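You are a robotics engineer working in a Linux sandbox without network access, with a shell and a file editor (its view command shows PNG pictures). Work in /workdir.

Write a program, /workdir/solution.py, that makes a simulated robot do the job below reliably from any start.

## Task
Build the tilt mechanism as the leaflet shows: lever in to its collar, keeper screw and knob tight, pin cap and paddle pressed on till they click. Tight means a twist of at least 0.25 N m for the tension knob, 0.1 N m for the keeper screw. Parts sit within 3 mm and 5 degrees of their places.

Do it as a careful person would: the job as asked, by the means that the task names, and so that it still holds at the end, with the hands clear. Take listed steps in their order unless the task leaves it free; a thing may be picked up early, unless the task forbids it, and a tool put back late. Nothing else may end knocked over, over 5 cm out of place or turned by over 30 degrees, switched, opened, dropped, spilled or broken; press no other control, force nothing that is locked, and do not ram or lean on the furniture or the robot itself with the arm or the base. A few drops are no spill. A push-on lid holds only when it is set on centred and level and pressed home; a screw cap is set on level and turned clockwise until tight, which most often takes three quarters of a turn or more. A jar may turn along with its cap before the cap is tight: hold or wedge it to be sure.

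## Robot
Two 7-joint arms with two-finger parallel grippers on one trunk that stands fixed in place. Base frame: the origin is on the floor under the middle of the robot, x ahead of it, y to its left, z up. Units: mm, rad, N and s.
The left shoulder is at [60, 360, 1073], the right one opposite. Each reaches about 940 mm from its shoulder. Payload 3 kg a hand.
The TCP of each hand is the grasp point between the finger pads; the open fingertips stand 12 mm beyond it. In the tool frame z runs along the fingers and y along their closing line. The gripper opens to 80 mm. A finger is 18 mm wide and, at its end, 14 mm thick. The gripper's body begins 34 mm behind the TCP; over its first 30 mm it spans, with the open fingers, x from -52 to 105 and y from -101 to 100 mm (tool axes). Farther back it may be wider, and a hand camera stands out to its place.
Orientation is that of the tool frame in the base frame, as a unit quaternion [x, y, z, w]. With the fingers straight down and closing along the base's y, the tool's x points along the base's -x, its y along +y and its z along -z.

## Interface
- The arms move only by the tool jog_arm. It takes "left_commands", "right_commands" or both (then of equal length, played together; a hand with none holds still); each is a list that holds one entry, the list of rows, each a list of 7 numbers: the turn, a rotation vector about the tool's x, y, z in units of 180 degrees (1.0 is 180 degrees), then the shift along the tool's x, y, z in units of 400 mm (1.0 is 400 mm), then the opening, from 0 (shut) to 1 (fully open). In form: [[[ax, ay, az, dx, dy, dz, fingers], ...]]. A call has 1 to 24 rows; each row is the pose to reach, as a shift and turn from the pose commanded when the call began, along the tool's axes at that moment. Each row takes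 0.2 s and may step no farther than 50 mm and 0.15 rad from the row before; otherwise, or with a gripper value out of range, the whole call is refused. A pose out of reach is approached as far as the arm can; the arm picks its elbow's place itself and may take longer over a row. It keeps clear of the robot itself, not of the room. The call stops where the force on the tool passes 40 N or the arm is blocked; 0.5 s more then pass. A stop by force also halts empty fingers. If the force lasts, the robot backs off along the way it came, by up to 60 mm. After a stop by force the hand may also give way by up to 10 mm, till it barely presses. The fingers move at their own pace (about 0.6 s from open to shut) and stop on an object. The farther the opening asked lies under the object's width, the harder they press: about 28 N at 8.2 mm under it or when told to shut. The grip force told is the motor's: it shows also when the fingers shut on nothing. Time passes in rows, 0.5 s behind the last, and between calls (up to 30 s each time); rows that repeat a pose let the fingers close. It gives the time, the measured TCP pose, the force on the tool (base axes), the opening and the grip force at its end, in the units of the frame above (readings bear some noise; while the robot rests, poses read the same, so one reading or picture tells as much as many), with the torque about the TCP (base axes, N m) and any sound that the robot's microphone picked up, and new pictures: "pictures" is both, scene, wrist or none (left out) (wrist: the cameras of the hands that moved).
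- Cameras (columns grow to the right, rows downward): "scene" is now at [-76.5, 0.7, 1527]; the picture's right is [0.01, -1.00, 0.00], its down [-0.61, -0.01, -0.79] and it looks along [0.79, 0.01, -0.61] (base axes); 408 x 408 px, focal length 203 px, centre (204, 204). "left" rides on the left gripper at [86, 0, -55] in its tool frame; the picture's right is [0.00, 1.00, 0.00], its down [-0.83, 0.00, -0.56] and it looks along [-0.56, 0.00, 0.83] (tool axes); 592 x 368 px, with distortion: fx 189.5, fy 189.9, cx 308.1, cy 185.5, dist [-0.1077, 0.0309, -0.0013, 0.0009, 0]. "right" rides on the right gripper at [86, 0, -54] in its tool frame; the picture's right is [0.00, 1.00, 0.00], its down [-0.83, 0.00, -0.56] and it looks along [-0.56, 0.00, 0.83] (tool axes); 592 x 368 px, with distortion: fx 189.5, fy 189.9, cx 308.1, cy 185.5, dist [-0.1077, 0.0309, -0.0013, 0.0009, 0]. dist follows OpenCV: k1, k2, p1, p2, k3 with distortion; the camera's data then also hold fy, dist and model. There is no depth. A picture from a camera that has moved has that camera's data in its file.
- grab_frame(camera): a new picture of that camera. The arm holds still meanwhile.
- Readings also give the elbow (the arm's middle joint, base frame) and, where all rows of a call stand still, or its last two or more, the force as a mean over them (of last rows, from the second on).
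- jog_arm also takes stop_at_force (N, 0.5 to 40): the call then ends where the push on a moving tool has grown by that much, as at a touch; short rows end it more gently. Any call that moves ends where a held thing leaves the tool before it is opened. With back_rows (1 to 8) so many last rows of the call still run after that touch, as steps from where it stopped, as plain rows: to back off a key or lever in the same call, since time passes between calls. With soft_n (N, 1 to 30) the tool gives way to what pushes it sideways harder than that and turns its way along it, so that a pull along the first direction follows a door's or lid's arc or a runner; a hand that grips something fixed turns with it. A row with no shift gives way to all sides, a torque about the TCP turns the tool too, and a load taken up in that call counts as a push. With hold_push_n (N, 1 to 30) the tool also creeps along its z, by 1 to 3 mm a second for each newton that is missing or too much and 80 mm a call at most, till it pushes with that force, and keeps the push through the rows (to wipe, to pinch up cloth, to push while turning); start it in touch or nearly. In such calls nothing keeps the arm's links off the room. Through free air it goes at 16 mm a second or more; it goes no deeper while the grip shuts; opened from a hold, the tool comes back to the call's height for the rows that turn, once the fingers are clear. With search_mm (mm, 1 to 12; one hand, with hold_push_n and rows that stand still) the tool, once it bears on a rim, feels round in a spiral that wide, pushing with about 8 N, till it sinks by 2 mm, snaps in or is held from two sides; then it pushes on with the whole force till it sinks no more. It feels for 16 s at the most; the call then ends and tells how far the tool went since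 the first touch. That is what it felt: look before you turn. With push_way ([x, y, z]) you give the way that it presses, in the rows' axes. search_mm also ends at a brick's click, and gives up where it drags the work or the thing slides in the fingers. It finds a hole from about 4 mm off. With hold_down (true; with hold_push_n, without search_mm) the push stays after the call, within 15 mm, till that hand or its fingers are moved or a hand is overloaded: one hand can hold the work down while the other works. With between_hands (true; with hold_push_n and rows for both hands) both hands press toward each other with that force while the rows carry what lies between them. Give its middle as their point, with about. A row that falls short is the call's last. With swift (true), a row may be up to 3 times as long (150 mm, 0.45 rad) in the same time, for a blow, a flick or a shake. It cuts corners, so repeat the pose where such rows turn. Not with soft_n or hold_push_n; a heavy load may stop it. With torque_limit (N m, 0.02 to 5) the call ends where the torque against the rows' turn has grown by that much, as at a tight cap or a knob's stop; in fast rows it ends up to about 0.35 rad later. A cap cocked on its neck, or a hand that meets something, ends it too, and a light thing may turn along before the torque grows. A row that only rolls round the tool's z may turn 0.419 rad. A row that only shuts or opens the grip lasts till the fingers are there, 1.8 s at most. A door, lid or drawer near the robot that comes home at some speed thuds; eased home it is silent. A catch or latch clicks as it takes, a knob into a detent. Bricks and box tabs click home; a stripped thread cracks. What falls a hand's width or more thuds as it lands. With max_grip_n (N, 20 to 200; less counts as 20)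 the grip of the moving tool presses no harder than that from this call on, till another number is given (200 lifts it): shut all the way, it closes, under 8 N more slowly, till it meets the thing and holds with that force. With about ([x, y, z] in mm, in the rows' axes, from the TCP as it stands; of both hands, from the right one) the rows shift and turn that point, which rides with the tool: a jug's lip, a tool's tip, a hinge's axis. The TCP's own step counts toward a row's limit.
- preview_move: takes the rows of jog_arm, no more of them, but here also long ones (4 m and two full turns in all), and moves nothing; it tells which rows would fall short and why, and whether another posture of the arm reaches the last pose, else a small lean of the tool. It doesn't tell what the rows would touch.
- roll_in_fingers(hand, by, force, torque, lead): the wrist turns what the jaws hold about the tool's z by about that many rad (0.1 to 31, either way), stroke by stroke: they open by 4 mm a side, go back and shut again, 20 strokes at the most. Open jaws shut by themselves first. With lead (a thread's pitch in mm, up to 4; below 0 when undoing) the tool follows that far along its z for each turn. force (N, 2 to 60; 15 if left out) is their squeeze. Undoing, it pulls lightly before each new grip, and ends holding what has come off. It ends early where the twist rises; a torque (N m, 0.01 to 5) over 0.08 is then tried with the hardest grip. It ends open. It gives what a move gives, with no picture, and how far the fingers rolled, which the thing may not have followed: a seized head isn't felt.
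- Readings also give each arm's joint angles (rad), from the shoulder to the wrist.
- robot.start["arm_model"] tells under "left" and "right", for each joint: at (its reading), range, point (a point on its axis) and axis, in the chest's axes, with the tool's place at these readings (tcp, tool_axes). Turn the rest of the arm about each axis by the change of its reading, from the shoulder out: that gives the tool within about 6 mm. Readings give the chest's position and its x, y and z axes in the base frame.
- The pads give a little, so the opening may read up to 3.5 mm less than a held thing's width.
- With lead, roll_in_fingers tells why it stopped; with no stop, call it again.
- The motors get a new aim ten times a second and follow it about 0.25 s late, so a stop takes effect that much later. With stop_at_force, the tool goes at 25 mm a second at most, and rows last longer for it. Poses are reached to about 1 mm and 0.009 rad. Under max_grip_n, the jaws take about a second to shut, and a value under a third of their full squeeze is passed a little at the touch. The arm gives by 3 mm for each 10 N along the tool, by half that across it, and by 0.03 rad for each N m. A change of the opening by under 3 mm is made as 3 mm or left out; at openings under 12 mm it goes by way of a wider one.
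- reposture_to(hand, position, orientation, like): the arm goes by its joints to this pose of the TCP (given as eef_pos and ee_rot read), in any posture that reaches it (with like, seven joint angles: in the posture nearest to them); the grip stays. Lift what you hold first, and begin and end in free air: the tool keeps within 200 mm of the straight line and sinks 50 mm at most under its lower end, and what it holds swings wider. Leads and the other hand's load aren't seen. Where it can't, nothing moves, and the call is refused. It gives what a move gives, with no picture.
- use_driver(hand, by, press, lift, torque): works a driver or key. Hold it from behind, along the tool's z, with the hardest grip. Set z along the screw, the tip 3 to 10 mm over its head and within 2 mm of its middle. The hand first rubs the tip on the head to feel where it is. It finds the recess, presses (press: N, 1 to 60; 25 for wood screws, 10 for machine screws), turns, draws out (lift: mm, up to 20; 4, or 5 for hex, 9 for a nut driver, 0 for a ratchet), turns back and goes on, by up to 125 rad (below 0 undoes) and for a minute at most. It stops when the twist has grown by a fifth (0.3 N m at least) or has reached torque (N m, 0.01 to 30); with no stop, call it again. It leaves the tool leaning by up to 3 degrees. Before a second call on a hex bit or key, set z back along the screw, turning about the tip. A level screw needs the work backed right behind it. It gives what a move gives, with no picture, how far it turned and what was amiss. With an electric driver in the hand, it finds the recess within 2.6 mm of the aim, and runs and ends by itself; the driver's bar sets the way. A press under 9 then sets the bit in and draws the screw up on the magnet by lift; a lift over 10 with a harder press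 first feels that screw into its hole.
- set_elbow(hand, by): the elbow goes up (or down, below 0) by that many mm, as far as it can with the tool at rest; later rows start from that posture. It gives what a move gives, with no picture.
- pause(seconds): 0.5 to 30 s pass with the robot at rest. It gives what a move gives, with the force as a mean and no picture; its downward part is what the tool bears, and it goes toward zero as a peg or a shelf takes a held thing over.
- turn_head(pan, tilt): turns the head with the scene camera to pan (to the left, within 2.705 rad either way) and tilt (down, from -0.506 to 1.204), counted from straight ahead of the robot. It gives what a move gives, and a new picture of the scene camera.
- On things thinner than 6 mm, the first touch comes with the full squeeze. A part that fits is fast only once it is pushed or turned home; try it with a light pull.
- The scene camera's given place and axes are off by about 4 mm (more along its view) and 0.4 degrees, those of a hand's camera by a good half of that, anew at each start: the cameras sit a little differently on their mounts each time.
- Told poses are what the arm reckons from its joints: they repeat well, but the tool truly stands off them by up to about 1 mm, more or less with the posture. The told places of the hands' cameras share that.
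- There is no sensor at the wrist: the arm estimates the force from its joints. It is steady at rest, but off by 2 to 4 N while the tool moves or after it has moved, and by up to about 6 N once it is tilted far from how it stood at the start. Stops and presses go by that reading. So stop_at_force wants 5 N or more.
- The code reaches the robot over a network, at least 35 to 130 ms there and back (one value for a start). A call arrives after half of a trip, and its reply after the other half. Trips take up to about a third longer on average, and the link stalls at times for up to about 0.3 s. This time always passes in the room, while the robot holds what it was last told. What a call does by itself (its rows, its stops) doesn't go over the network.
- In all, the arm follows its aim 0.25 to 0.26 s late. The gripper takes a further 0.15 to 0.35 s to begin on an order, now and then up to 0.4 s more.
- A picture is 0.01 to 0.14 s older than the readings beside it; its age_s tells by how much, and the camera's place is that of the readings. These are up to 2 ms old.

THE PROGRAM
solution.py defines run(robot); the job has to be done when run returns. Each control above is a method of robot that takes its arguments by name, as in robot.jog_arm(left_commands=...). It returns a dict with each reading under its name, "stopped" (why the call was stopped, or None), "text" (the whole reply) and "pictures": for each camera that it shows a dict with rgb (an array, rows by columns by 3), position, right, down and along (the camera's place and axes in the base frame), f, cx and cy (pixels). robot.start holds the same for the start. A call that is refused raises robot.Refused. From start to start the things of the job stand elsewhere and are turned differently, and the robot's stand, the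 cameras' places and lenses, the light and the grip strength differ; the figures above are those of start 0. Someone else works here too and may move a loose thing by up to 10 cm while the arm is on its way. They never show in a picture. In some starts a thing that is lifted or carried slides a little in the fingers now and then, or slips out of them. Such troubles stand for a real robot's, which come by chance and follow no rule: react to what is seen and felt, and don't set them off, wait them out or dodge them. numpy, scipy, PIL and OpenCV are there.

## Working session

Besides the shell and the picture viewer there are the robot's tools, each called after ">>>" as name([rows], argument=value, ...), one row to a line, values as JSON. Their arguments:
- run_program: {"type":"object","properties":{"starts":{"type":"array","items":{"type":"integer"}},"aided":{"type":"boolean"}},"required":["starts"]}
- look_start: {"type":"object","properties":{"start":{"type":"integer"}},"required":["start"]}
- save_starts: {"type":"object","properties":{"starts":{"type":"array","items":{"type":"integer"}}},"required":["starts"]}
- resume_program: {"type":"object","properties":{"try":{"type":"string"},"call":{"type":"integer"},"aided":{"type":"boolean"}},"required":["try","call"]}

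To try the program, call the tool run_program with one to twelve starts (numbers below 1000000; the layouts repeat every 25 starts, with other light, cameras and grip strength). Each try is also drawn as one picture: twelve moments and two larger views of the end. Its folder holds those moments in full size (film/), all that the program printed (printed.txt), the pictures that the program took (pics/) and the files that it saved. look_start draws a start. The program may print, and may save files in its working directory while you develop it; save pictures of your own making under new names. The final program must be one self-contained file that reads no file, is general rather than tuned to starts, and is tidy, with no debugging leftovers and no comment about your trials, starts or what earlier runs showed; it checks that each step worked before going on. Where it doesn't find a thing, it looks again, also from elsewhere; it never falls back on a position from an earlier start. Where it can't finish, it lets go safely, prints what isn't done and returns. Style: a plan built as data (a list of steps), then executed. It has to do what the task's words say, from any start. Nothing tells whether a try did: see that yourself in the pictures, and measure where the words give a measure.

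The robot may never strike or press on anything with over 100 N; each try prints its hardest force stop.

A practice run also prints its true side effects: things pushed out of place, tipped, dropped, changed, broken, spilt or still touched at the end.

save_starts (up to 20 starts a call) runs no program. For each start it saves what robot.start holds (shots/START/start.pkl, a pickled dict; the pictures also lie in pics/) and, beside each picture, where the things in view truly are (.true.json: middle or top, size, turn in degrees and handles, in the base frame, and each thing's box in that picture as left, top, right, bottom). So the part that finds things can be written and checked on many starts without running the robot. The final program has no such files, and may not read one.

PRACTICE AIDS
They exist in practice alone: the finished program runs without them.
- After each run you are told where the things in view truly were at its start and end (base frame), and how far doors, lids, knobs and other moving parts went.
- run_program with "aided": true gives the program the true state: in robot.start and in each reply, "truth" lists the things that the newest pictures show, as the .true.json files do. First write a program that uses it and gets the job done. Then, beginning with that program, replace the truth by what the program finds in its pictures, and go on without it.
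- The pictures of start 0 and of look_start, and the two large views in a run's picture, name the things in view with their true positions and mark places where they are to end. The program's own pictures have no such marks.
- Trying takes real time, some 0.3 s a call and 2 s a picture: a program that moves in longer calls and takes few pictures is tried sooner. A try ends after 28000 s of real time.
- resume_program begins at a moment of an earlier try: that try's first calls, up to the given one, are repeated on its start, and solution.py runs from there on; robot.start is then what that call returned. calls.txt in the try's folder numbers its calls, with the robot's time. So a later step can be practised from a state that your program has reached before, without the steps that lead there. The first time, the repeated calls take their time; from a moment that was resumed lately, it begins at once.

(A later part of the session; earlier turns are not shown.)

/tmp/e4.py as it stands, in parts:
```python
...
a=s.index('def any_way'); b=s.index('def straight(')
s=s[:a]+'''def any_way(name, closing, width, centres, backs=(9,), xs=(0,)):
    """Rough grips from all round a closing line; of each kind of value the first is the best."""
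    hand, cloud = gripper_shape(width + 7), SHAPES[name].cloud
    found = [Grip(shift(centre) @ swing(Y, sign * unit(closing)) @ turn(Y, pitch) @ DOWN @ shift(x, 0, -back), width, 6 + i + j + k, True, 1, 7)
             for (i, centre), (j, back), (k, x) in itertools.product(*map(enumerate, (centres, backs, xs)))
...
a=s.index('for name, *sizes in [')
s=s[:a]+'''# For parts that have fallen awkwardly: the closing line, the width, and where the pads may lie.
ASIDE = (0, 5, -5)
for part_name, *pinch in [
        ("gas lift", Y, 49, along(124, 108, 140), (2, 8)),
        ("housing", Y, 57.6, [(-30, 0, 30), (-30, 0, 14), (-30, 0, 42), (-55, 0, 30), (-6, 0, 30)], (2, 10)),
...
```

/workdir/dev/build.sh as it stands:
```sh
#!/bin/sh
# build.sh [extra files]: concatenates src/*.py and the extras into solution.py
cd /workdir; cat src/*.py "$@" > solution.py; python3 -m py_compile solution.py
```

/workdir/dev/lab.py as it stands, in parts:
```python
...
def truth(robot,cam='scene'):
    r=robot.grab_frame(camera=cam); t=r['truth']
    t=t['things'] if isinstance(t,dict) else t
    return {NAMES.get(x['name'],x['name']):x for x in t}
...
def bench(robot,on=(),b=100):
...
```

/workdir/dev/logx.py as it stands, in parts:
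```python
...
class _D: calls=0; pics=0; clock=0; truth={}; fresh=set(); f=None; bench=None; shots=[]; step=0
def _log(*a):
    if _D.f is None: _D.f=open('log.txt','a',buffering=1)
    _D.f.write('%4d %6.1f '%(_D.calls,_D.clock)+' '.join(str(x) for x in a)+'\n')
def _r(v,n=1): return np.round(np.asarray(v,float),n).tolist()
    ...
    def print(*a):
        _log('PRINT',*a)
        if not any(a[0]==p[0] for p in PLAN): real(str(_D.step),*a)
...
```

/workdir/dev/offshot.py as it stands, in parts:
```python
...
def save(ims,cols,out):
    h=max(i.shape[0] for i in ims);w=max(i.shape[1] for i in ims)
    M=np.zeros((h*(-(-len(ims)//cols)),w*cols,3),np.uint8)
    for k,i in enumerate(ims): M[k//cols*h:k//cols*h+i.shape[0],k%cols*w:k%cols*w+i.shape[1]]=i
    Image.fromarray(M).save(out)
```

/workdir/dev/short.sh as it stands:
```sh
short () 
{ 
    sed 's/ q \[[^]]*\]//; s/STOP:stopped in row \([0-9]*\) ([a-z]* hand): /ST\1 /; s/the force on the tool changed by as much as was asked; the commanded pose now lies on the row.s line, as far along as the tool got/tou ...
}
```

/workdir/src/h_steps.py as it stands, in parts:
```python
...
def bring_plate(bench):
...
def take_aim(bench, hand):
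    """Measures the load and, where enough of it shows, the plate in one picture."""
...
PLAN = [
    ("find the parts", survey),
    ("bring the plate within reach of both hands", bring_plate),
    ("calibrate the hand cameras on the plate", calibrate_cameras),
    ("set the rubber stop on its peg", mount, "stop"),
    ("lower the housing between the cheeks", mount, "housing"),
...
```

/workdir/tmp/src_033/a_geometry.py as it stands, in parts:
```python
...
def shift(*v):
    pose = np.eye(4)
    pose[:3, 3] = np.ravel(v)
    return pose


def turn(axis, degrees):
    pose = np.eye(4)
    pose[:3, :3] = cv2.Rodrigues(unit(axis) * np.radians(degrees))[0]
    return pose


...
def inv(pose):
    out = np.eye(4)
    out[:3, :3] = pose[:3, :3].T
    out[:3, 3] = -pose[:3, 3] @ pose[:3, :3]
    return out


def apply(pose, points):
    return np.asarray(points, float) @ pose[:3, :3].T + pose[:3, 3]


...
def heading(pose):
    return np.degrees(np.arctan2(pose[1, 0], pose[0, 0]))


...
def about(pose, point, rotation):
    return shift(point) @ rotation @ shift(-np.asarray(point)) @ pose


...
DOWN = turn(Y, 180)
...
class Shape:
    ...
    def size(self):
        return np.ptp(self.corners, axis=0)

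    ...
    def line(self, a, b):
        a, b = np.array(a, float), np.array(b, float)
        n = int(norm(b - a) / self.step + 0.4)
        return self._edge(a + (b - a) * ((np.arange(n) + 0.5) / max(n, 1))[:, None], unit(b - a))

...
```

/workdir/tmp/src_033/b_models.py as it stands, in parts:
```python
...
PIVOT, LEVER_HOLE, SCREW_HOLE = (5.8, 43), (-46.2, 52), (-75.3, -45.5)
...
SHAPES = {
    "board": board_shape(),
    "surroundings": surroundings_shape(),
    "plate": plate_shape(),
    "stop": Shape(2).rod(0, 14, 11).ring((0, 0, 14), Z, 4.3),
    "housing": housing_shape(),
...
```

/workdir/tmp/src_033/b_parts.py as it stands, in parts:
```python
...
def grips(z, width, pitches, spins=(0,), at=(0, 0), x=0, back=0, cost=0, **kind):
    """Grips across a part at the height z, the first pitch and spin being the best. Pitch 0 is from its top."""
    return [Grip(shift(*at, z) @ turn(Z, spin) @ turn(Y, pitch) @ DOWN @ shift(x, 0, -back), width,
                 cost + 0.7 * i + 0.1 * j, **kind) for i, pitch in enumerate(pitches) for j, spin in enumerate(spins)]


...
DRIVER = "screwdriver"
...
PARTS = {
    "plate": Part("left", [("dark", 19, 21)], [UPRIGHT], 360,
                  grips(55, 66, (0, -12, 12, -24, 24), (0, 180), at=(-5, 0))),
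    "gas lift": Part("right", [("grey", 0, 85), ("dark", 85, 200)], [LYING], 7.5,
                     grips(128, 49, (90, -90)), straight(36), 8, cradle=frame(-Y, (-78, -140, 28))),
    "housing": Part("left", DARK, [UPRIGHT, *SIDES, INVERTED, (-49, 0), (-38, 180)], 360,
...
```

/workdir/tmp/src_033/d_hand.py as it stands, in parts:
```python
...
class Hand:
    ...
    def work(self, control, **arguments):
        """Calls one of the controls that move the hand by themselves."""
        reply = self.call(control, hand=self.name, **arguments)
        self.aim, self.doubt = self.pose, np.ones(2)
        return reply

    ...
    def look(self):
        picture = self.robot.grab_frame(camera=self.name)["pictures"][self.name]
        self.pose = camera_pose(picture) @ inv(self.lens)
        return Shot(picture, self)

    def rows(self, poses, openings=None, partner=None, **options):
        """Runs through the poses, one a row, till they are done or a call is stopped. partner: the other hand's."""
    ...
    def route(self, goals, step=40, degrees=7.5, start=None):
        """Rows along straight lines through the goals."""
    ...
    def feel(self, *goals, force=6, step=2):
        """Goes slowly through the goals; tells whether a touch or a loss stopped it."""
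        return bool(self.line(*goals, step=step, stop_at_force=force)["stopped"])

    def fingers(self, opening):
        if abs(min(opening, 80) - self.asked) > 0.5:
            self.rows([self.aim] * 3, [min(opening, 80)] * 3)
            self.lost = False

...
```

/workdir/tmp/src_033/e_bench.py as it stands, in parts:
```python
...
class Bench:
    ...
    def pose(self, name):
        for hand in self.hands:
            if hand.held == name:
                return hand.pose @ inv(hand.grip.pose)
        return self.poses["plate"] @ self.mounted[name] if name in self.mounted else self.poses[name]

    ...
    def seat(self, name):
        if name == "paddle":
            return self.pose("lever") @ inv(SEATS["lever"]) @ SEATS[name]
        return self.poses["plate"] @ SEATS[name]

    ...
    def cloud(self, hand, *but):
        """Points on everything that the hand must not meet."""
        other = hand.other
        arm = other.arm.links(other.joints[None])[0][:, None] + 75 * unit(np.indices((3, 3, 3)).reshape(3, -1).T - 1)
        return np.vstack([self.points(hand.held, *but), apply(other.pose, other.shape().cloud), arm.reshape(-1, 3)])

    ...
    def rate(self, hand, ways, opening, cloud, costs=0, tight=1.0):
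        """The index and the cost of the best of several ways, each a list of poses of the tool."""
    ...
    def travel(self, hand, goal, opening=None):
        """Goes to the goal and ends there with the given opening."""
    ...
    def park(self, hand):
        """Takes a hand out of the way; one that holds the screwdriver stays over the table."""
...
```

View /workdir/runs/041_start28/film.png

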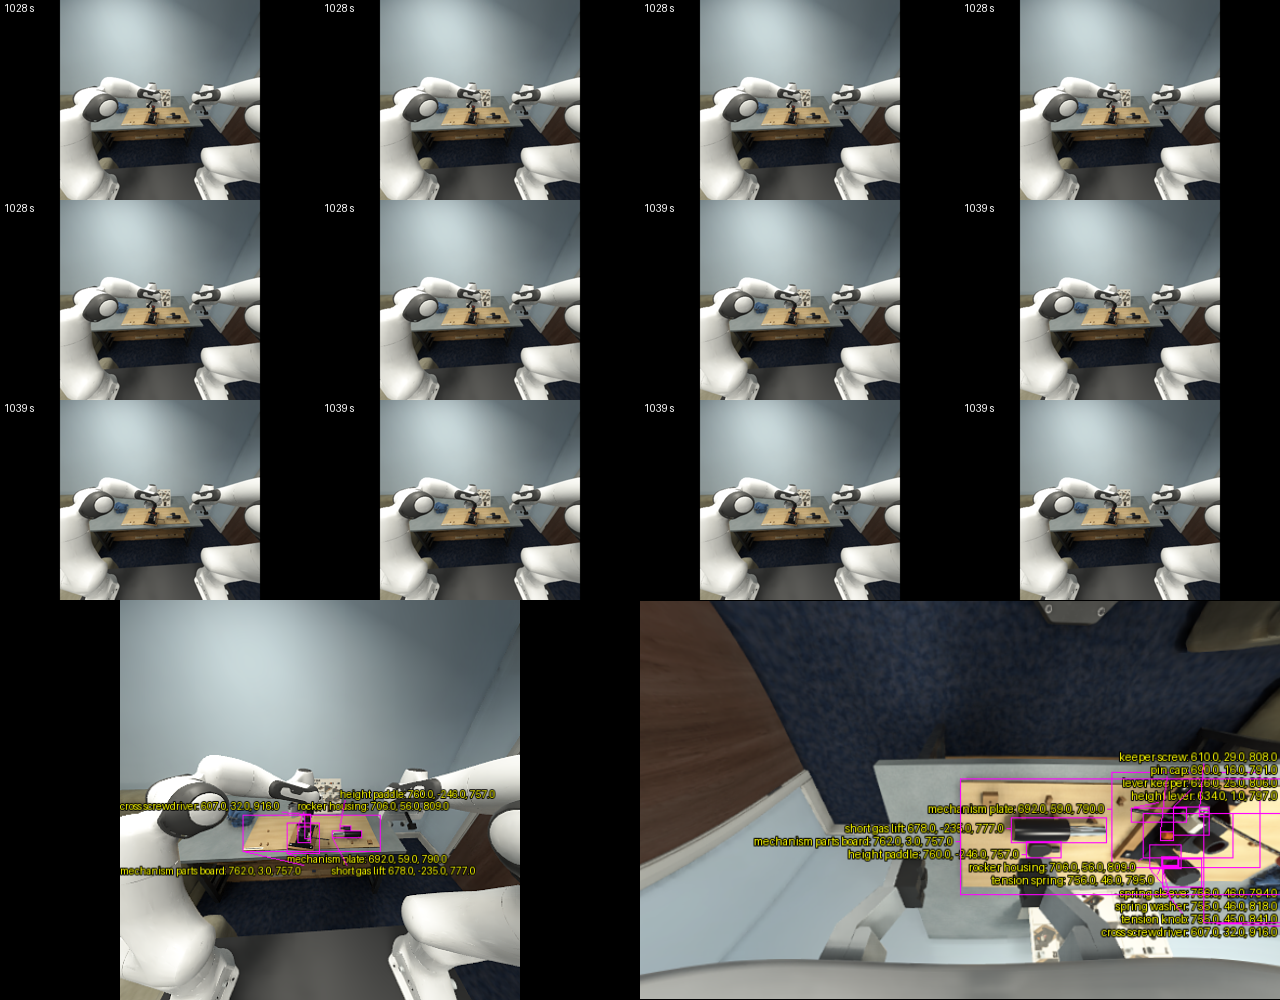

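```bash
cd /workdir && cat > dev/lab_drv.py <<'EOF'

def lab(bench):
    hand = bench.left
    head = bench.seat("screw") @ shift(0, 0, PARTS["screw"].way[-1][2] + SHAPES["screw"].size[2])
    try:
        base = shift((head - bench.pose(DRIVER))[:3, 3] + (1.7, 0.3, 3)) @ hand.aim
        hand.look()
        for dx, dy in ((0, 0), (-1.7, -0.3), (1.5, 0), (0, 1.5), (0, -1.5), (0, 0), (-2.5, 0), (2.5, 0), (0, 2.5), (0, -2.5), (0, 0)):
            yaw = _D.truth['screw']['yaw']
            hand.line(shift(dx, dy, 0) @ base, step=5, rest=1)
            idle, p0 = hand.force, hand.pose[:3, 3]
            hand.feel(shift(0, 0, -14) @ hand.aim, force=5, step=1)
            z, f = [hand.pose[2, 3]], [hand.force - idle]
            tip = (hand.aim @ inv(hand.grip.pose))[:3, 3]
            start = hand.aim
            hand.rows([about(start, tip, turn(Z, -7.5 * i)) for i in range(1, 13)])
            z.append(hand.pose[2, 3]); f.append(hand.force - idle)
            hand.look(); t = _D.truth['screw']
            print((dx, dy), 'at', _r(p0), 'z', _r(z), 'F', _r(f), 'M', _r(hand.moment, 2), 'turned', (yaw - t['yaw']) % 360, t['centre'], 'plate', _D.truth['plate']['centre'])
            up = shift(0, 0, 8) @ hand.aim
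            hand.line(up, step=4)
            hand.rows([about(up, tip, turn(Z, 7.5 * i)) for i in range(1, 13)])
    except Trouble as t:
        print(t)
    raise SystemExit
PLAN[14] = ('lab', lab)
EOF
sh dev/build.sh dev/logx.py dev/lab_drv.py
```

```text
(no output)
```

>>> resume_program(try="038_start28", call=448, aided=true)

```text
start 28: the program ran to its end; ended at 1146 s after 67 calls; force stops 0; side effects: tilt driver is still touched; picture: runs/042_start28/film.png
truly, at the start (base frame, mm): mechanism plate middle [778.0, 61.0, 790.0], turned 86.0 degrees; rubber stop middle [829.0, 363.0, 756.0], turned 136.0 degrees; rocker housing middle [701.0, 205.0, 787.0], turned -91.0 degrees; pivot pin middle [634.0, 327.0, 763.0], turned 179.0 degrees; tension spring middle [823.0, 274.0, 769.0], turned -175.0 degrees; spring sleeve middle [854.0, 440.0, 767.0], turned 24.0 degrees; spring washer middle [763.0, 328.0, 758.0], turned -91.0 degrees; height lever middle [619.0, -184.0, 763.0], turned 179.0 degrees; lever keeper middle [721.0, -398.0, 769.0], turned -110.0 degrees; short gas lift middle [679.0, -235.0, 777.0], turned -1.0 degrees; pin cap middle [750.0, -346.0, 757.0], turned -91.0 degrees; tension knob middle [617.0, 430.0, 770.0], turned -41.0 degrees; keeper screw middle [552.0, -212.0, 744.0], turned -31.0 degrees; height paddle middle [760.0, -246.0, 757.0], turned 92.0 degrees; mechanism parts board middle [762.0, 3.0, 757.0], turned -91.0 degrees; cross screwdriver middle [832.0, -248.0, 764.0], turned -91.0 degrees
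truly, at the end (base frame, mm): mechanism plate middle [693.0, 60.0, 790.0], turned -101.0 degrees; rocker housing middle [707.0, 57.0, 808.0], turned -101.0 degrees; pivot pin middle [699.0, 60.0, 791.0], turned 169.0 degrees; tension spring middle [757.0, 47.0, 794.0], turned 163.0 degrees; spring sleeve middle [756.0, 47.0, 792.0], turned -107.0 degrees; spring washer middle [756.0, 47.0, 816.0], turned -111.0 degrees; height lever middle [635.0, 1.0, 799.0], turned 165.0 degrees; lever keeper middle [627.0, 27.0, 808.0], turned -102.0 degrees; short gas lift middle [678.0, -235.0, 777.0], turned -1.0 degrees; pin cap middle [690.0, 17.0, 791.0], turned 172.0 degrees; tension knob middle [757.0, 47.0, 840.0], turned -76.0 degrees; keeper screw middle [611.0, 30.0, 809.0], turned -113.0 degrees; height paddle middle [760.0, -246.0, 757.0], turned 86.0 degrees; cross screwdriver middle [611.0, 25.0, 926.0], turned -128.0 degrees; mechanism parts board middle [762.0, 3.0, 757.0], turned -91.0 degrees
14 (0, 0) at [614.1, 28.1, 1003.9] z [996.6, 996.7] F [[1.0, -0.5, 3.1], [0.2, -0.9, 1.2]] M [0.02, 0.07, -0.01] turned 19.0 [610.0, 29.0, 809.0] plate [693.0, 59.0, 790.0]
14 (-1.7, -0.3) at [611.9, 27.9, 1003.9] z [995.7, 996.4] F [[0.2, -1.3, 2.3], [0.4, -0.9, -0.4]] M [0.26, -0.03, -0.08] turned 77.0 [610.0, 30.0, 809.0] plate [693.0, 60.0, 790.0]
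14 (1.5, 0) at [615.1, 27.5, 1002.9] z [995.5, 995.9] F [[0.9, -2.3, 1.7], [0.3, -1.2, 4.8]] M [0.35, 0.21, -0.14] turned 90.0 [610.0, 30.0, 809.0] plate [693.0, 60.0, 790.0]
14 (0, 1.5) at [613.7, 29.1, 1003.7] z [995.2, 995.4] F [[0.1, -0.3, 1.1], [0.6, -1.1, 1.2]] M [0.35, -0.02, 0.03] turned 90.0 [610.0, 30.0, 808.0] plate [693.0, 59.0, 790.0]
14 (0, -1.5) at [613.7, 26.7, 1003.6] z [997.9, 997.9] F [[0.4, -0.2, 2.1], [1.7, -0.7, 0.1]] M [0.21, 0.02, -0.06] turned 1.0 [610.0, 30.0, 809.0] plate [693.0, 60.0, 790.0]
14 (0, 0) at [613.6, 28.0, 1004.2] z [994.8, 994.9] F [[0.4, 0.5, 1.7], [3.5, -1.3, 1.0]] M [0.17, 0.17, -0.12] turned 88.0 [610.0, 29.0, 808.0] plate [693.0, 59.0, 790.0]
14 (-2.5, 0) at [611.4, 27.9, 1003.9] z [994.5, 994.4] F [[-0.6, 0.5, 3.4], [3.2, 0.3, -0.8]] M [0.19, -0.36, -0.03] turned 90.0 [610.0, 29.0, 808.0] plate [693.0, 59.0, 790.0]
14 (2.5, 0) at [615.6, 28.4, 1003.5] z [997.9, 997.8] F [[0.8, -1.2, 1.4], [2.1, -0.9, 0.4]] M [0.35, 0.18, -0.17] turned 1.0 [610.0, 30.0, 808.0] plate [693.0, 59.0, 790.0]
14 (0, 2.5) at [614.2, 29.8, 1003.2] z [997.3, 996.9] F [[1.2, -0.1, 3.2], [-0.5, -2.9, 2.9]] M [0.12, -0.35, -0.07] turned 0.0 [611.0, 30.0, 809.0] plate [693.0, 60.0, 790.0]
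14 (0, -2.5) at [613.3, 25.5, 1003.7] z [997.5, 997.7] F [[-0.4, 0.6, 2.0], [0.9, 1.0, -0.8]] M [0.24, 0.1, -0.04] turned 2.0 [610.0, 30.0, 808.0] plate [693.0, 59.0, 790.0]
14 (0, 0) at [613.9, 27.4, 1003.0] z [997.7, 997.1] F [[0.7, -1.7, 3.1], [-1.8, -2.0, 1.7]] M [0.44, -0.1, -0.06] turned 0.0 [611.0, 30.0, 809.0] plate [693.0, 60.0, 790.0]
until
```

```bash
cd /workdir && cat > dev/lab_drv.py <<'EOF'

def hold_plate(bench, hand):
    spots = apply(bench.poses["plate"], [(x, -72, 18) for x in (65, 45)])
    tips = [turn(Z, heading(bench.poses["plate"]) + spin) @ turn(Y, pitch) @ DOWN @ shift(-9.2, 0, -12.4) for spin in (90, 75, 105, 60) for pitch in (-40, -48)]
    ways = [[shift(spot + up * Z) @ tip for up in (4, 10, 30)] for spot in spots for tip in tips]
    best, _ = bench.rate(hand, ways, 0, bench.cloud(hand), np.arange(len(ways)) * 0.1, 0)
    _log('best', best)
    bench.travel(hand, ways[best][-1], 0)
    hand.feel(ways[best][0], step=4)
    hand.feel(shift(0, 0, -12) @ ways[best][0], force=5, step=1)
    hand.line(shift(0, 0, -6) @ hand.aim, step=2)

def tell(bench, what):
    bench.left.look(); print(what, _r(bench.left.pose[:3, 3]), 'FL', _r(bench.left.force), 'FR', _r(bench.right.force), [(n, _D.truth[n]['centre'], _D.truth[n]['tilt']) for n in ('screw', 'knob', 'plate')], _D.truth['screw']['yaw'])

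def lab(bench):
    hand = bench.left
    head = lambda: bench.seat("screw") @ shift(0, 0, PARTS["screw"].way[-1][2] + SHAPES["screw"].size[2])
    try:
        hold_plate(bench, bench.right)
        tell(bench, 'held')
        take_aim(bench, hand)
        hand.feel(shift((head() - bench.pose(DRIVER))[:3, 3] + 4 * Z) @ hand.aim, step=3)
        start = hand.aim
        hand.feel(shift(0, 0, -14) @ hand.aim, force=5, step=1)
        tell(bench, 'touch')
        hand.line(shift(0, 0, -3) @ hand.aim, step=1, rest=2)
        tell(bench, 'press')
        hand.line(start, step=4)
        for _ in range(5):
            reply = hand.work("use_driver", by=60, press=10, lift=4, torque=0.3)
            tell(bench, '%s %s %.0f' % (reply['turned'], reply['stopped'], _D.clock))
            if reply['stopped']: break
    except Trouble as t:
        print(t)
    raise SystemExit
PLAN[14] = ('lab', lab)
EOF
sh dev/build.sh dev/logx.py dev/lab_drv.py
```

```text
(no output)
```

>>> resume_program(try="038_start28", call=448, aided=true)

```text
start 28: the program ran to its end; ended at 1058 s after 16 calls; force stops 0; side effects: tilt driver is still touched; picture: runs/043_start28/film.png
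truly, at the start (base frame, mm): mechanism plate middle [778.0, 61.0, 790.0], turned 86.0 degrees; rubber stop middle [829.0, 363.0, 756.0], turned 136.0 degrees; rocker housing middle [701.0, 205.0, 787.0], turned -91.0 degrees; pivot pin middle [634.0, 327.0, 763.0], turned 179.0 degrees; tension spring middle [823.0, 274.0, 769.0], turned -175.0 degrees; spring sleeve middle [854.0, 440.0, 767.0], turned 24.0 degrees; spring washer middle [763.0, 328.0, 758.0], turned -91.0 degrees; height lever middle [619.0, -184.0, 763.0], turned 179.0 degrees; lever keeper middle [721.0, -398.0, 769.0], turned -110.0 degrees; short gas lift middle [679.0, -235.0, 777.0], turned -1.0 degrees; pin cap middle [750.0, -346.0, 757.0], turned -91.0 degrees; tension knob middle [617.0, 430.0, 770.0], turned -41.0 degrees; keeper screw middle [552.0, -212.0, 744.0], turned -31.0 degrees; height paddle middle [760.0, -246.0, 757.0], turned 92.0 degrees; mechanism parts board middle [762.0, 3.0, 757.0], turned -91.0 degrees; cross screwdriver middle [832.0, -248.0, 764.0], turned -91.0 degrees
truly, at the end (base frame, mm): mechanism plate middle [692.0, 59.0, 790.0], turned -101.0 degrees; rocker housing middle [706.0, 56.0, 809.0], turned -101.0 degrees; pivot pin middle [698.0, 59.0, 792.0], turned 163.0 degrees; tension spring middle [756.0, 46.0, 795.0], turned 163.0 degrees; spring sleeve middle [756.0, 46.0, 794.0], turned -107.0 degrees; spring washer middle [755.0, 46.0, 818.0], turned -111.0 degrees; height lever middle [634.0, 1.0, 797.0], turned 160.0 degrees; lever keeper middle [626.0, 25.0, 806.0], turned -101.0 degrees; short gas lift middle [678.0, -235.0, 777.0], turned -1.0 degrees; pin cap middle [690.0, 16.0, 791.0], turned -149.0 degrees; tension knob middle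 [755.0, 45.0, 841.0], turned -76.0 degrees; keeper screw middle [610.0, 29.0, 809.0], turned -22.0 degrees; height paddle middle [760.0, -246.0, 757.0], turned 83.0 degrees; mechanism parts board middle [762.0, 3.0, 757.0], turned -91.0 degrees; cross screwdriver middle [609.0, 25.0, 916.0], turned -139.0 degrees; leaflet middle [1066.0, -43.0, 873.0], turned -92.0 degrees
14 held [611.6, 28.0, 1010.9] FL [0.4, -1.5, -2.3] FR [-3.8, 0.0, 11.2] [('screw', [611.0, 30.0, 810.0], 0), ('knob', [757.0, 47.0, 840.0], 0), ('plate', [693.0, 60.0, 790.0], 0)] -15.0
14 touch [612.0, 27.1, 996.6] FL [1.8, -2.6, -0.5] FR [-1.4, 0.7, 0.6] [('screw', [610.0, 29.0, 809.0], 1), ('knob', [756.0, 46.0, 841.0], 1), ('plate', [693.0, 59.0, 790.0], 1)] -16.0
14 press [612.1, 27.2, 996.2] FL [1.1, -3.3, 3.8] FR [-1.5, 1.0, 0.8] [('screw', [610.0, 29.0, 809.0], 1), ('knob', [755.0, 45.0, 841.0], 1), ('plate', [692.0, 59.0, 790.0], 1)] -17.0
14 0.0 the wrist has no room to roll 1058 [612.0, 26.9, 995.1] FL [0.6, -3.5, 3.2] FR [-1.6, 0.8, 0.6] [('screw', [610.0, 29.0, 809.0], 1), ('knob', [755.0, 45.0, 841.0], 1), ('plate', [692.0, 59.0, 790.0], 1)] -22.0
until
```

```bash
cd /workdir && . dev/short.sh; grep -v -E "skip|lambda|PRINT" runs/043_start28/log.txt | cut -c1-250 | head -24; ls runs/043_start28/film | tail -3; python3 -c "
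from PIL import Image
im=Image.open('runs/043_start28/film.png'); print(im.size); im.crop((120,600,520,1000)).resize((800,800)).save('tmp/a.png')"
```

```text
 448    0.0 ==== STEP 14 lab cpu 1
 448    0.0 best 4
 449 1029.4 r jog_ {right: 3} p [469.9, -420.2, 1039.9] z [0.01, 0.0, -1.0] F [-0.1, -1.5, 0.7] op 0.0 q [-0.1, -0.4, -0.0, 2.5, 0.0, 1.0, -0.1]   lab>hold_plate>travel>fingers
 450 1033.5 r jog_ {right: 17} p [726.4, -46.3, 861.5] z [-0.04, 0.61, -0.79] F [-0.6, 0.9, 0.0] op 0.0 q [0.1, 0.8, 0.3, 1.5, 0.6, 0.8, -1.7]   lab>hold_plate>travel>follow
 451 1036.7 r jog_ {right: 3, saf: np.float64(11.757165767847438)} p [742.3, -26.0, 812.9] z [-0.04, 0.64, -0.77] F [-1.9, 1.1, 0.8] op 0.0 q [0.1, 1.0, 0.4, 1.4, 0.6, 0.7, -1.8]   lab>hold_plate>travel>follow
 452 1038.7 r jog_ {right: 7, saf: 6} p [742.1, -25.5, 786.5] z [-0.04, 0.64, -0.77] F [-1.3, 0.1, 1.0] op 0.0 q [0.1, 1.0, 0.4, 1.4, 0.6, 0.7, -1.8]   lab>hold_plate>feel
 453 1040.7 r jog_ {right: 13, saf: 5} p [742.1, -25.3, 782.2] z [-0.04, 0.64, -0.77] F [-1.6, 0.6, 1.2] op 0.0 q [0.1, 1.1, 0.4, 1.4, 0.6, 0.7, -1.8] STOP:stopped in row 7 (right hand): the force on the tool changed by as much as was asked; the comm
 454 1041.8 r jog_ {right: 3} p [742.3, -25.3, 782.1] z [-0.03, 0.64, -0.77] F [-3.8, 0.0, 11.2] op 0.0 q [0.1, 1.1, 0.4, 1.4, 0.6, 0.7, -1.8]   lab>hold_plate
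 455 1041.8 l LOOK lab>tell
 456 1041.8 l LOOK lab>take_aim
 456 1041.8   FIT fit_plate plate shots [456] sup 0.59 n 564 moved [0.1, 0.2, -1.7] turned [-0.0, -0.0, -0.0] err[-0.7, -0.6, -1.7] dyaw -0.4 tilt 0
 457 1043.2 l jog_ {left: 3, saf: 6} p [611.5, 28.1, 1004.3] z [-0.0, -0.0, -1.0] F [0.1, -1.9, -1.0] op 29.0 q [0.5, 0.3, 0.1, 1.8, -0.0, 1.0, -0.0]   lab>feel
 458 1046.2 l jog_ {left: 14, saf: 5} p [611.8, 27.5, 996.6] z [0.0, -0.01, -1.0] F [1.8, -2.6, -0.5] op 29.0 q [0.5, 0.4, 0.1, 1.8, -0.0, 1.0, -0.0] STOP:stopped in row 13 (left hand): the force on the tool changed by as much as was asked; the comma
 459 1046.2 l LOOK lab>tell
 460 1047.8 l jog_ {left: 5} p [612.1, 27.4, 996.1] z [-0.0, -0.01, -1.0] F [1.1, -3.3, 3.8] op 29.0 q [0.5, 0.4, 0.1, 1.8, -0.0, 1.0, -0.0]   lab
 461 1047.8 l LOOK lab>tell
 462 1049.1 l jog_ {left: 3} p [611.9, 27.6, 1004.3] z [-0.0, -0.0, -1.0] F [-0.2, -1.8, -3.0] op 29.0 q [0.5, 0.4, 0.1, 1.8, -0.0, 1.0, -0.0]   lab
 463 1057.8 l use_ {hand: left, by: 60, press: 10, lift: 4, torque: 0.3} p [612.0, 27.2, 995.4] z [0.0, -0.01, -1.0] F [0.6, -3.5, 3.2] op 29.0 q [0.5, 0.4, 0.1, 1.8, -0.0, 1.0, -0.0] STOP:the wrist has no room to roll ['turned: 0.0', 'stopped: the w
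 464 1057.8 l LOOK lab>tell
 464 1057.8 END cpu 2
09_1058s.png
10_1058s.png
11_1058s.png
(1280, 1000)
```

View /workdir/tmp/a.png

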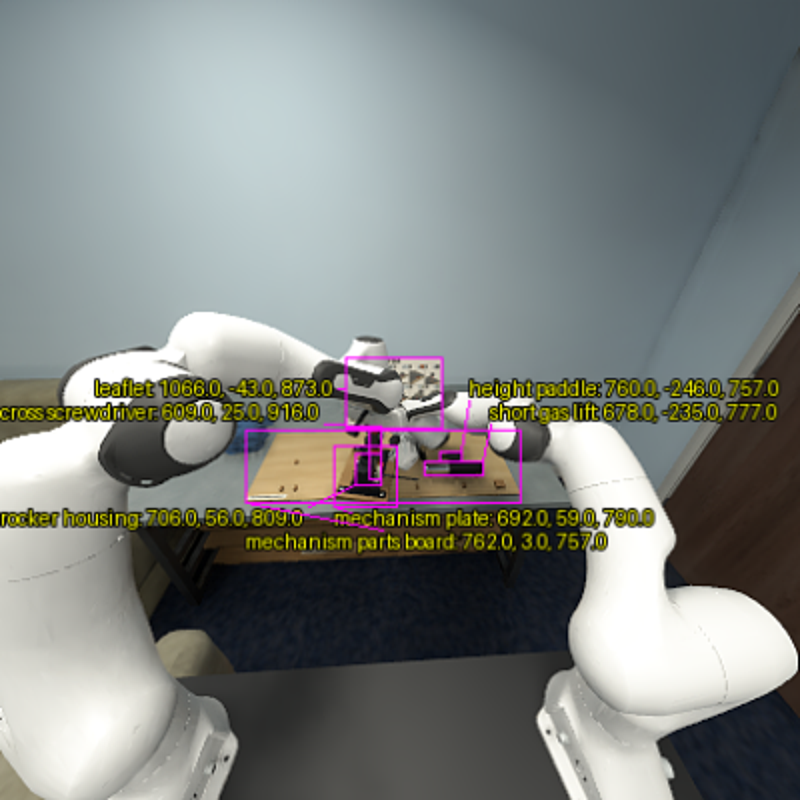

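```bash
cd /workdir && rm -f tmp/cfg.json && sed -n '/^def board_shape/,/^def surround/p' src/b_models.py; sed -n '/^def floor/,/^$/p;/^def beyond/,/^$/p' src/b_models.py; cat > dev/lab_rock.py <<'EOF'

def prod(bench, what):
    for hand, y in ((bench.right, -70), (bench.left, 70)):
        bench.park(hand.other)
        spot = apply(bench.poses["plate"], (-70, y, 18))
        tool = shift(spot + 12.4 * Z) @ turn(Z, heading(bench.poses["plate"]) - 90 * hand.side) @ turn(Y, -20) @ DOWN
        bench.travel(hand, shift(0, 0, 25) @ tool, 0)
        hand.feel(shift(0, 0, 6) @ tool, step=4)
        out, idle = [], hand.force
        for k in range(6):
            hand.line(shift(0, 0, -2) @ hand.aim, rest=1)
            out.append((round(hand.pose[2, 3], 1), round((hand.force - idle)[2])))
        hand.look(); t = _D.truth['plate']
        print(what, hand.name, out, t['centre'], t['tilt'], t['foot_top_z'])
        hand.line(shift(0, 0, 40) @ hand.aim, step=8)

def lab(bench):
    global WORK
    try:
        for dx, yaw in ((-70, -10), (-45, 0), (-32, -10), (-58, 0)):
            WORK = shift(dx, 55, 0) @ turn(Z, yaw)
            bring_plate(bench)
            prod(bench, (dx, yaw))
    except Trouble as t:
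        print(t)
    raise SystemExit
PLAN[1] = ('lab', lab)
EOF
sh dev/build.sh dev/logx.py dev/lab_rock.py
```

```text
def board_shape():
    """The parts board with its cradles and its label; z is 0 on its top."""
    s = Shape(10).loop([(-175, -450, 0), (175, -450, 0), (175, 450, 0), (-175, 450, 0)])
    for x, half, places, top in ((-134, 10, (295, 340), 15), (-139, 10, (-110, -265), 15),
                                 (-78, 21, (-155,), 30), (-78, 31, (-243, -310), 30)):
        for y in places:
            s.box((x - half, x + half), (y - 6, y + 6), (0, top), False)
    s.box((-155, -125), (-395, -365), (0, 16), False).rod(0, 7, 10, at=(-5, 325), edges=False)
    return s.box((-174, -154), (314, 444), (-2, -1), False)


def surroundings_shape():
```

>>> run_program(starts=[25], aided=true)

```text
start 25: the program ran to its end; ended at 166 s after 89 calls; force stops 0; side effects: tilt plate is still touched; picture: runs/044_start25/film.png
truly, at the start (base frame, mm): mechanism plate middle [790.0, 40.0, 790.0], turned -90.0 degrees; rubber stop middle [793.0, 190.0, 756.0], turned -55.0 degrees; rocker housing middle [883.0, 233.0, 787.0], turned 175.0 degrees; pivot pin middle [626.0, 321.0, 763.0], turned -180.0 degrees; tension spring middle [742.0, 238.0, 769.0], turned -172.0 degrees; spring sleeve middle [668.0, 465.0, 764.0], turned -113.0 degrees; spring washer middle [755.0, 325.0, 758.0], turned -90.0 degrees; height lever middle [621.0, -190.0, 763.0], turned -180.0 degrees; lever keeper middle [678.0, -375.0, 769.0], turned 100.0 degrees; short gas lift middle [682.0, -240.0, 777.0], turned 0.0 degrees; pin cap middle [793.0, -341.0, 757.0], turned -54.0 degrees; tension knob middle [799.0, 399.0, 770.0], turned 126.0 degrees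; keeper screw middle [626.0, -462.0, 744.0], turned 16.0 degrees; height paddle middle [763.0, -249.0, 757.0], turned 97.0 degrees; cross screwdriver middle [835.0, -250.0, 764.0], turned -90.0 degrees; mechanism parts board middle [760.0, 0.0, 757.0], turned -90.0 degrees
truly, at the end (base frame, mm): mechanism plate middle [716.0, 54.0, 790.0], turned -90.0 degrees; rubber stop middle [793.0, 190.0, 756.0], turned -55.0 degrees; rocker housing middle [883.0, 233.0, 787.0], turned 175.0 degrees; pivot pin middle [626.0, 321.0, 763.0], turned -180.0 degrees; tension spring middle [742.0, 238.0, 769.0], turned -172.0 degrees; spring sleeve middle [668.0, 465.0, 764.0], turned -113.0 degrees; spring washer middle [755.0, 325.0, 758.0], turned -90.0 degrees; height lever middle [621.0, -190.0, 763.0], turned 180.0 degrees; lever keeper middle [678.0, -375.0, 769.0], turned 100.0 degrees; short gas lift middle [682.0, -240.0, 777.0], turned -1.0 degrees; pin cap middle [793.0, -341.0, 757.0], turned -54.0 degrees; tension knob middle [799.0, 399.0, 770.0], turned 126.0 degrees; keeper screw middle [626.0, -462.0, 744.0], turned 16.0 degrees; height paddle middle [763.0, -249.0, 757.0], turned 106.0 degrees; mechanism parts board middle [760.0, 0.0, 757.0], turned -90.0 degrees; cross screwdriver middle [835.0, -250.0, 764.0], turned -90.0 degrees
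1 (-70, -10) right [(np.float64(784.0), 1), (np.float64(782.6), 2), (np.float64(780.4), 2), (np.float64(779.6), 5), (np.float64(779.6), 8), (np.float64(779.5), 12)] [689.0, 54.0, 790.0] 1 [745.0, 835.0]
1 (-70, -10) left [(np.float64(783.5), 0), (np.float64(781.6), 0), (np.float64(781.5), 5), (np.float64(781.5), 9), (np.float64(781.5), 14), (np.float64(781.5), 18)] [690.0, 55.0, 790.0] 0 [749.0, 831.0]
1 the right hand did not get through: stopped in row 3 (right hand): the force on the tool changed by as much as was asked; the commanded pose now lies on the row's line, as far along as the tool got
until
```

```bash
cd /workdir && . dev/short.sh; tail -12 runs/044_start25/log.txt | short 200; sed -i 's/((bench.right, -70), (bench.left, 70))/((bench.right, -78),)/; s/(-70, y, 18)/(-45, y, 18)/; s/turn(Y, -20)/turn(Y, -28)/; s/for dx, yaw in .*/for dx, yaw in ((-45, 0), (-32, -10), (-58, 0), (-70, 0), (-50, -10), (-70, -10)):/; s/out.append(.*/out.append("%.1f:%.0f" % (hand.pose[2, 3], (hand.force - idle)[2]))/' dev/lab_rock.py; sh dev/build.sh dev/logx.py dev/lab_rock.py
```

```text
  82  150.5 l {left: 3} p [709.5, 55.3, 803.8] z [-0.01, -0.0, -1.0] F [-0.3, -1.3, 0.7] op 74.0   lab>bring_plate>set_down>let_go>fingers
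  83  152.9 l {left: 9, saf: 12} p [710.0, 55.2, 848.6] z [-0.01, -0.0, -1.0] F [-1.5, -0.7, -2.7] op 74.0   lab>bring_plate>set_down>let_go>feel
  84  154.5 l {left: 4} p [670.2, 72.0, 930.9] z [0.0, -0.0, -1.0] F [-1.7, -2.4, -1.1] op 74.0   lab>bring_plate>sight_plate>views>view>travel>follow
  85  156.1 l {left: 3} p [670.1, 72.0, 931.2] z [0.0, -0.0, -1.0] F [-2.1, -2.1, -1.2] op 80.0   lab>bring_plate>sight_plate>views>view>travel>fingers
  86  156.1 l LOOK lab>bring_plate>sight_plate>views>view
  86  156.1   FIT fit_plate plate shots [86] sup 0.48 n 879 moved [1.6, -0.2, -1.5] turned [0.0, 0.0, -0.1] err[0.5, 0.8, -1.5] dyaw 0.0 tilt 0
  87  159.7 l {left: 14} p [470.1, 420.0, 1039.9] z [-0.0, -0.0, -1.0] F [-2.0, -2.0, 0.1] op 80.0   lab>prod>park>follow
  88  163.8 r {right: 17} p [645.4, -14.4, 849.5] z [-0.0, 0.34, -0.94] F [1.5, 1.1, 1.6] op 0.0   lab>prod>travel>follow
  89  166.2 r {right: 3, saf: np.float64(12.717498180493942)} p [646.1, -15.0, 816.6] z [-0.0, 0.34, -0.94] F [0.9, 0.3, 2.5] op 0.0 ST3 touch  lab>prod>travel>follow
  89  166.2 TROUBLE the right hand did not get through: stopped in row 3 (right hand): touch lab>prod>travel>follow
  89  166.2 PRINT the right hand did not get through: stopped in row 3 (right hand): touch
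  89  166.2 END cpu 24
```

>>> run_program(starts=[25], aided=true)

```text
start 25: the program ran to its end; ended at 383 s after 217 calls; force stops 0; side effects: none; picture: runs/045_start25/film.png
truly, at the start (base frame, mm): mechanism plate middle [790.0, 40.0, 790.0], turned -90.0 degrees; rubber stop middle [793.0, 190.0, 756.0], turned -55.0 degrees; rocker housing middle [883.0, 233.0, 787.0], turned 175.0 degrees; pivot pin middle [626.0, 321.0, 763.0], turned -180.0 degrees; tension spring middle [742.0, 238.0, 769.0], turned -172.0 degrees; spring sleeve middle [668.0, 465.0, 764.0], turned -113.0 degrees; spring washer middle [755.0, 325.0, 758.0], turned -90.0 degrees; height lever middle [621.0, -190.0, 763.0], turned -180.0 degrees; lever keeper middle [678.0, -375.0, 769.0], turned 100.0 degrees; short gas lift middle [682.0, -240.0, 777.0], turned 0.0 degrees; pin cap middle [793.0, -341.0, 757.0], turned -54.0 degrees; tension knob middle [799.0, 399.0, 770.0], turned 126.0 degrees; keeper screw middle [626.0, -462.0, 744.0], turned 16.0 degrees; height paddle middle [763.0, -249.0, 757.0], turned 97.0 degrees; cross screwdriver middle [835.0, -250.0, 764.0], turned -90.0 degrees; mechanism parts board middle [760.0, 0.0, 757.0], turned -90.0 degrees
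truly, at the end (base frame, mm): mechanism plate middle [690.0, 54.0, 790.0], turned -100.0 degrees; rubber stop middle [793.0, 190.0, 756.0], turned -55.0 degrees; rocker housing middle [883.0, 233.0, 787.0], turned 175.0 degrees; pivot pin middle [626.0, 321.0, 763.0], turned -180.0 degrees; tension spring middle [742.0, 238.0, 769.0], turned -172.0 degrees; spring sleeve middle [668.0, 465.0, 764.0], turned -113.0 degrees; spring washer middle [755.0, 325.0, 758.0], turned -90.0 degrees; height lever middle [621.0, -190.0, 763.0], turned -180.0 degrees; lever keeper middle [678.0, -375.0, 769.0], turned 100.0 degrees; short gas lift middle [683.0, -240.0, 777.0], turned -180.0 degrees; pin cap middle [793.0, -341.0, 757.0], turned -54.0 degrees; tension knob middle [799.0, 399.0, 770.0], turned 126.0 degrees; keeper screw middle [626.0, -462.0, 744.0], turned 16.0 degrees; height paddle middle [763.0, -249.0, 757.0], turned 104.0 degrees; mechanism parts board middle [760.0, 0.0, 757.0], turned -90.0 degrees; cross screwdriver middle [835.0, -250.0, 764.0], turned -90.0 degrees
1 (-45, 0) right ['784.5:1', '783.5:4', '782.6:5', '782.4:9', '782.4:13', '782.4:17'] [715.0, 54.0, 790.0] 0 [749.0, 831.0]
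1 (-32, -10) right ['782.8:0', '782.6:3', '782.5:6', '782.5:10', '782.5:14', '782.5:18'] [728.0, 55.0, 790.0] 0 [749.0, 831.0]
1 (-58, 0) right ['782.9:-0', '782.6:3', '782.6:7', '782.6:11', '782.6:15', '782.6:19'] [702.0, 55.0, 790.0] 0 [749.0, 831.0]
1 (-70, 0) right ['783.1:1', '782.3:4', '782.3:7', '782.3:11', '782.3:16', '782.3:20'] [690.0, 55.0, 790.0] 0 [749.0, 831.0]
1 (-50, -10) right ['783.2:0', '782.5:3', '782.4:7', '782.4:11', '782.4:15', '782.4:19'] [710.0, 55.0, 790.0] 0 [749.0, 831.0]
1 (-70, -10) right ['783.4:1', '782.1:2', '780.5:5', '780.5:8', '780.4:12', '780.4:16'] [689.0, 54.0, 790.0] 1 [745.0, 835.0]
until
```

```bash
cd /workdir && cat > dev/lab_rock.py <<'EOF'

def lab(bench):
    try:
        bring_plate(bench)
        hand, grip = bench.left, PARTS["plate"].grips[0]
        at = bench.poses["plate"]
        bench.travel(hand, shift(0, 0, 30) @ at @ grip.pose, 78)
        for yaw in (-13, -10, -7, -4):
            row = []
            for dx in (-88, -80, -73, -66, -59, -52):
                new = bench.board @ shift(dx, 55, 0) @ turn(Z, yaw)
                hand.rows([shift(0, 0, 30) @ at @ grip.pose] * 3 + hand.route([at @ grip.pose], 8, start=shift(0, 0, 30) @ at @ grip.pose), None)
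                hand.fingers(0)
                hand.line(shift(0, 0, 5) @ at @ grip.pose, shift(0, 0, 5) @ new @ grip.pose, new @ grip.pose, step=8, rest=1)
                hand.fingers(78); at = new
                hand.line(shift(0, 0, 30) @ at @ grip.pose, step=15)
                hand.fingers(0)
                tool = at @ shift(*SCREW_HOLE, 58 + 12.4) @ DOWN
                hand.line(shift(0, 0, 20) @ tool, shift(0, 0, 3) @ tool, step=15, rest=1)
                idle = hand.force
                hand.line(shift(0, 0, -5) @ tool, step=2, rest=1)
                row.append('%d: %.1f/%.0f' % (dx, hand.pose[2, 3] - tool[2, 3], (hand.force - idle)[2]))
                hand.line(shift(0, 0, 20) @ tool, shift(0, 0, 30) @ at @ grip.pose, step=20)
                hand.fingers(78)
            hand.look(); t = _D.truth['plate']
            print(yaw, row, t['centre'], t['yaw'])
    except Trouble as t:
        print(t)
    raise SystemExit
PLAN[1] = ('lab', lab)
EOF
sh dev/build.sh dev/logx.py dev/lab_rock.py
```

```text
(no output)
```

>>> run_program(starts=[25,27], aided=true)

```text
start 25: the program ran to its end; ended at 526 s after 286 calls; force stops 5, the hardest at 40 N; side effects: none; picture: runs/046_start25/film.png
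truly, at the start (base frame, mm): mechanism plate middle [790.0, 40.0, 790.0], turned -90.0 degrees; rubber stop middle [793.0, 190.0, 756.0], turned -55.0 degrees; rocker housing middle [883.0, 233.0, 787.0], turned 175.0 degrees; pivot pin middle [626.0, 321.0, 763.0], turned -180.0 degrees; tension spring middle [742.0, 238.0, 769.0], turned -172.0 degrees; spring sleeve middle [668.0, 465.0, 764.0], turned -113.0 degrees; spring washer middle [755.0, 325.0, 758.0], turned -90.0 degrees; height lever middle [621.0, -190.0, 763.0], turned -180.0 degrees; lever keeper middle [678.0, -375.0, 769.0], turned 100.0 degrees; short gas lift middle [682.0, -240.0, 777.0], turned 0.0 degrees; pin cap middle [793.0, -341.0, 757.0], turned -54.0 degrees; tension knob middle [799.0, 399.0, 770.0], turned 126.0 degrees; keeper screw middle [626.0, -462.0, 744.0], turned 16.0 degrees; height paddle middle [763.0, -249.0, 757.0], turned 97.0 degrees; cross screwdriver middle [835.0, -250.0, 764.0], turned -90.0 degrees; mechanism parts board middle [760.0, 0.0, 757.0], turned -90.0 degrees
truly, at the end (base frame, mm): mechanism plate middle [675.0, 57.0, 788.0], turned -96.0 degrees; rubber stop middle [799.0, 189.0, 756.0], turned -55.0 degrees; rocker housing middle [889.0, 232.0, 787.0], turned 175.0 degrees; pivot pin middle [632.0, 321.0, 763.0], turned 180.0 degrees; tension spring middle [748.0, 237.0, 769.0], turned -172.0 degrees; spring sleeve middle [672.0, 467.0, 763.0], turned -106.0 degrees; spring washer middle [762.0, 324.0, 758.0], turned -90.0 degrees; height lever middle [625.0, -190.0, 763.0], turned 180.0 degrees; lever keeper middle [682.0, -375.0, 769.0], turned 100.0 degrees; short gas lift middle [688.0, -241.0, 777.0], turned 180.0 degrees; pin cap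 middle [797.0, -342.0, 757.0], turned -54.0 degrees; tension knob middle [806.0, 398.0, 770.0], turned 125.0 degrees; height paddle middle [768.0, -250.0, 757.0], turned 103.0 degrees; mechanism parts board middle [766.0, -1.0, 757.0], turned -90.0 degrees; cross screwdriver middle [840.0, -251.0, 764.0], turned -90.0 degrees; leaflet middle [1058.0, 29.0, 873.0], turned -89.0 degrees
1 -13 ['-88: -1.3/8', '-80: 1.3/12', '-73: 5.1/15', '-66: 5.3/15', '-59: 5.3/20', '-52: 6.5/20'] [696.0, 57.0, 790.0] -103.0
1 -10 ['-88: -2.8/4', '-80: 4.1/16', '-73: 4.1/15', '-66: 4.1/16', '-59: 4.4/15', '-52: 4.3/14'] [672.0, 59.0, 788.0] -99.0
1 -7 ['-88: 4.0/17', '-80: 4.1/18', '-73: 4.2/15', '-66: 4.4/18', '-59: 4.3/16', '-52: 4.6/18'] [658.0, 59.0, 788.0] -99.0
1 -4 ['-88: -2.9/2', '-80: -4.9/-1', '-73: -4.9/-1', '-66: -4.7/2', '-59: -4.5/0', '-52: -5.0/-1'] [675.0, 57.0, 788.0] -96.0
until

start 27: the program ran to its end; ended at 508 s after 286 calls; force stops 7, the hardest at 40 N; side effects: none; picture: runs/046_start27/film.png
truly, at the start (base frame, mm): mechanism plate middle [798.0, 141.0, 790.0], turned -89.0 degrees; rubber stop middle [837.0, 315.0, 756.0], turned -48.0 degrees; rocker housing middle [701.0, 299.0, 787.0], turned -89.0 degrees; pivot pin middle [630.0, 419.0, 763.0], turned -179.0 degrees; tension spring middle [845.0, 413.0, 769.0], turned -106.0 degrees; spring sleeve middle [703.0, 543.0, 767.0], turned -46.0 degrees; spring washer middle [759.0, 425.0, 758.0], turned -89.0 degrees; height lever middle [632.0, -92.0, 763.0], turned -179.0 degrees; lever keeper middle [740.0, 9.0, 769.0], turned -149.0 degrees; short gas lift middle [694.0, -141.0, 777.0], turned 1.0 degrees; pin cap middle [732.0, -282.0, 757.0], turned 96.0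 degrees; tension knob middle [788.0, 497.0, 770.0], turned -55.0 degrees; keeper screw middle [614.0, -334.0, 753.0], turned 26.0 degrees; height paddle middle [775.0, -149.0, 757.0], turned 95.0 degrees; cross screwdriver middle [847.0, -149.0, 764.0], turned -89.0 degrees; mechanism parts board middle [769.0, 100.0, 757.0], turned -89.0 degrees
truly, at the end (base frame, mm): mechanism plate middle [676.0, 156.0, 788.0], turned -94.0 degrees; rubber stop middle [840.0, 315.0, 756.0], turned -48.0 degrees; rocker housing middle [704.0, 299.0, 787.0], turned -89.0 degrees; pivot pin middle [633.0, 419.0, 763.0], turned -179.0 degrees; tension spring middle [849.0, 413.0, 769.0], turned -106.0 degrees; spring sleeve middle [706.0, 543.0, 767.0], turned -46.0 degrees; spring washer middle [763.0, 424.0, 758.0], turned -89.0 degrees; height lever middle [634.0, -92.0, 763.0], turned -179.0 degrees; lever keeper middle [743.0, 8.0, 769.0], turned -149.0 degrees; short gas lift middle [698.0, -141.0, 777.0], turned -179.0 degrees; pin cap middle [734.0, -283.0, 757.0], turned 96.0 degrees; tension knob middle [792.0, 497.0, 770.0], turned -55.0 degrees; height paddle middle [778.0, -149.0, 757.0], turned 100.0 degrees; mechanism parts board middle [772.0, 100.0, 757.0], turned -89.0 degrees; cross screwdriver middle [850.0, -149.0, 764.0], turned -89.0 degrees; leaflet middle [1075.0, 70.0, 873.0], turned -87.0 degrees
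1 -13 ['-88: -1.5/8', '-80: 0.5/12', '-73: 3.4/16', '-66: 5.1/16', '-59: 5.1/16', '-52: 6.6/21'] [704.0, 155.0, 790.0] -102.0
1 -10 ['-88: -2.8/3', '-80: 3.8/17', '-73: 4.1/18', '-66: 4.2/16', '-59: 4.2/18', '-52: 4.4/18'] [677.0, 158.0, 788.0] -98.0
1 -7 ['-88: 3.7/17', '-80: 4.0/16', '-73: 4.1/19', '-66: 4.2/16', '-59: 4.5/15', '-52: 6.1/8'] [657.0, 159.0, 788.0] -95.0
1 -4 ['-88: -5.3/-1', '-80: 4.0/17', '-73: 4.1/16', '-66: 4.2/16', '-59: 4.3/15', '-52: 4.4/16'] [676.0, 156.0, 788.0] -94.0
until
```

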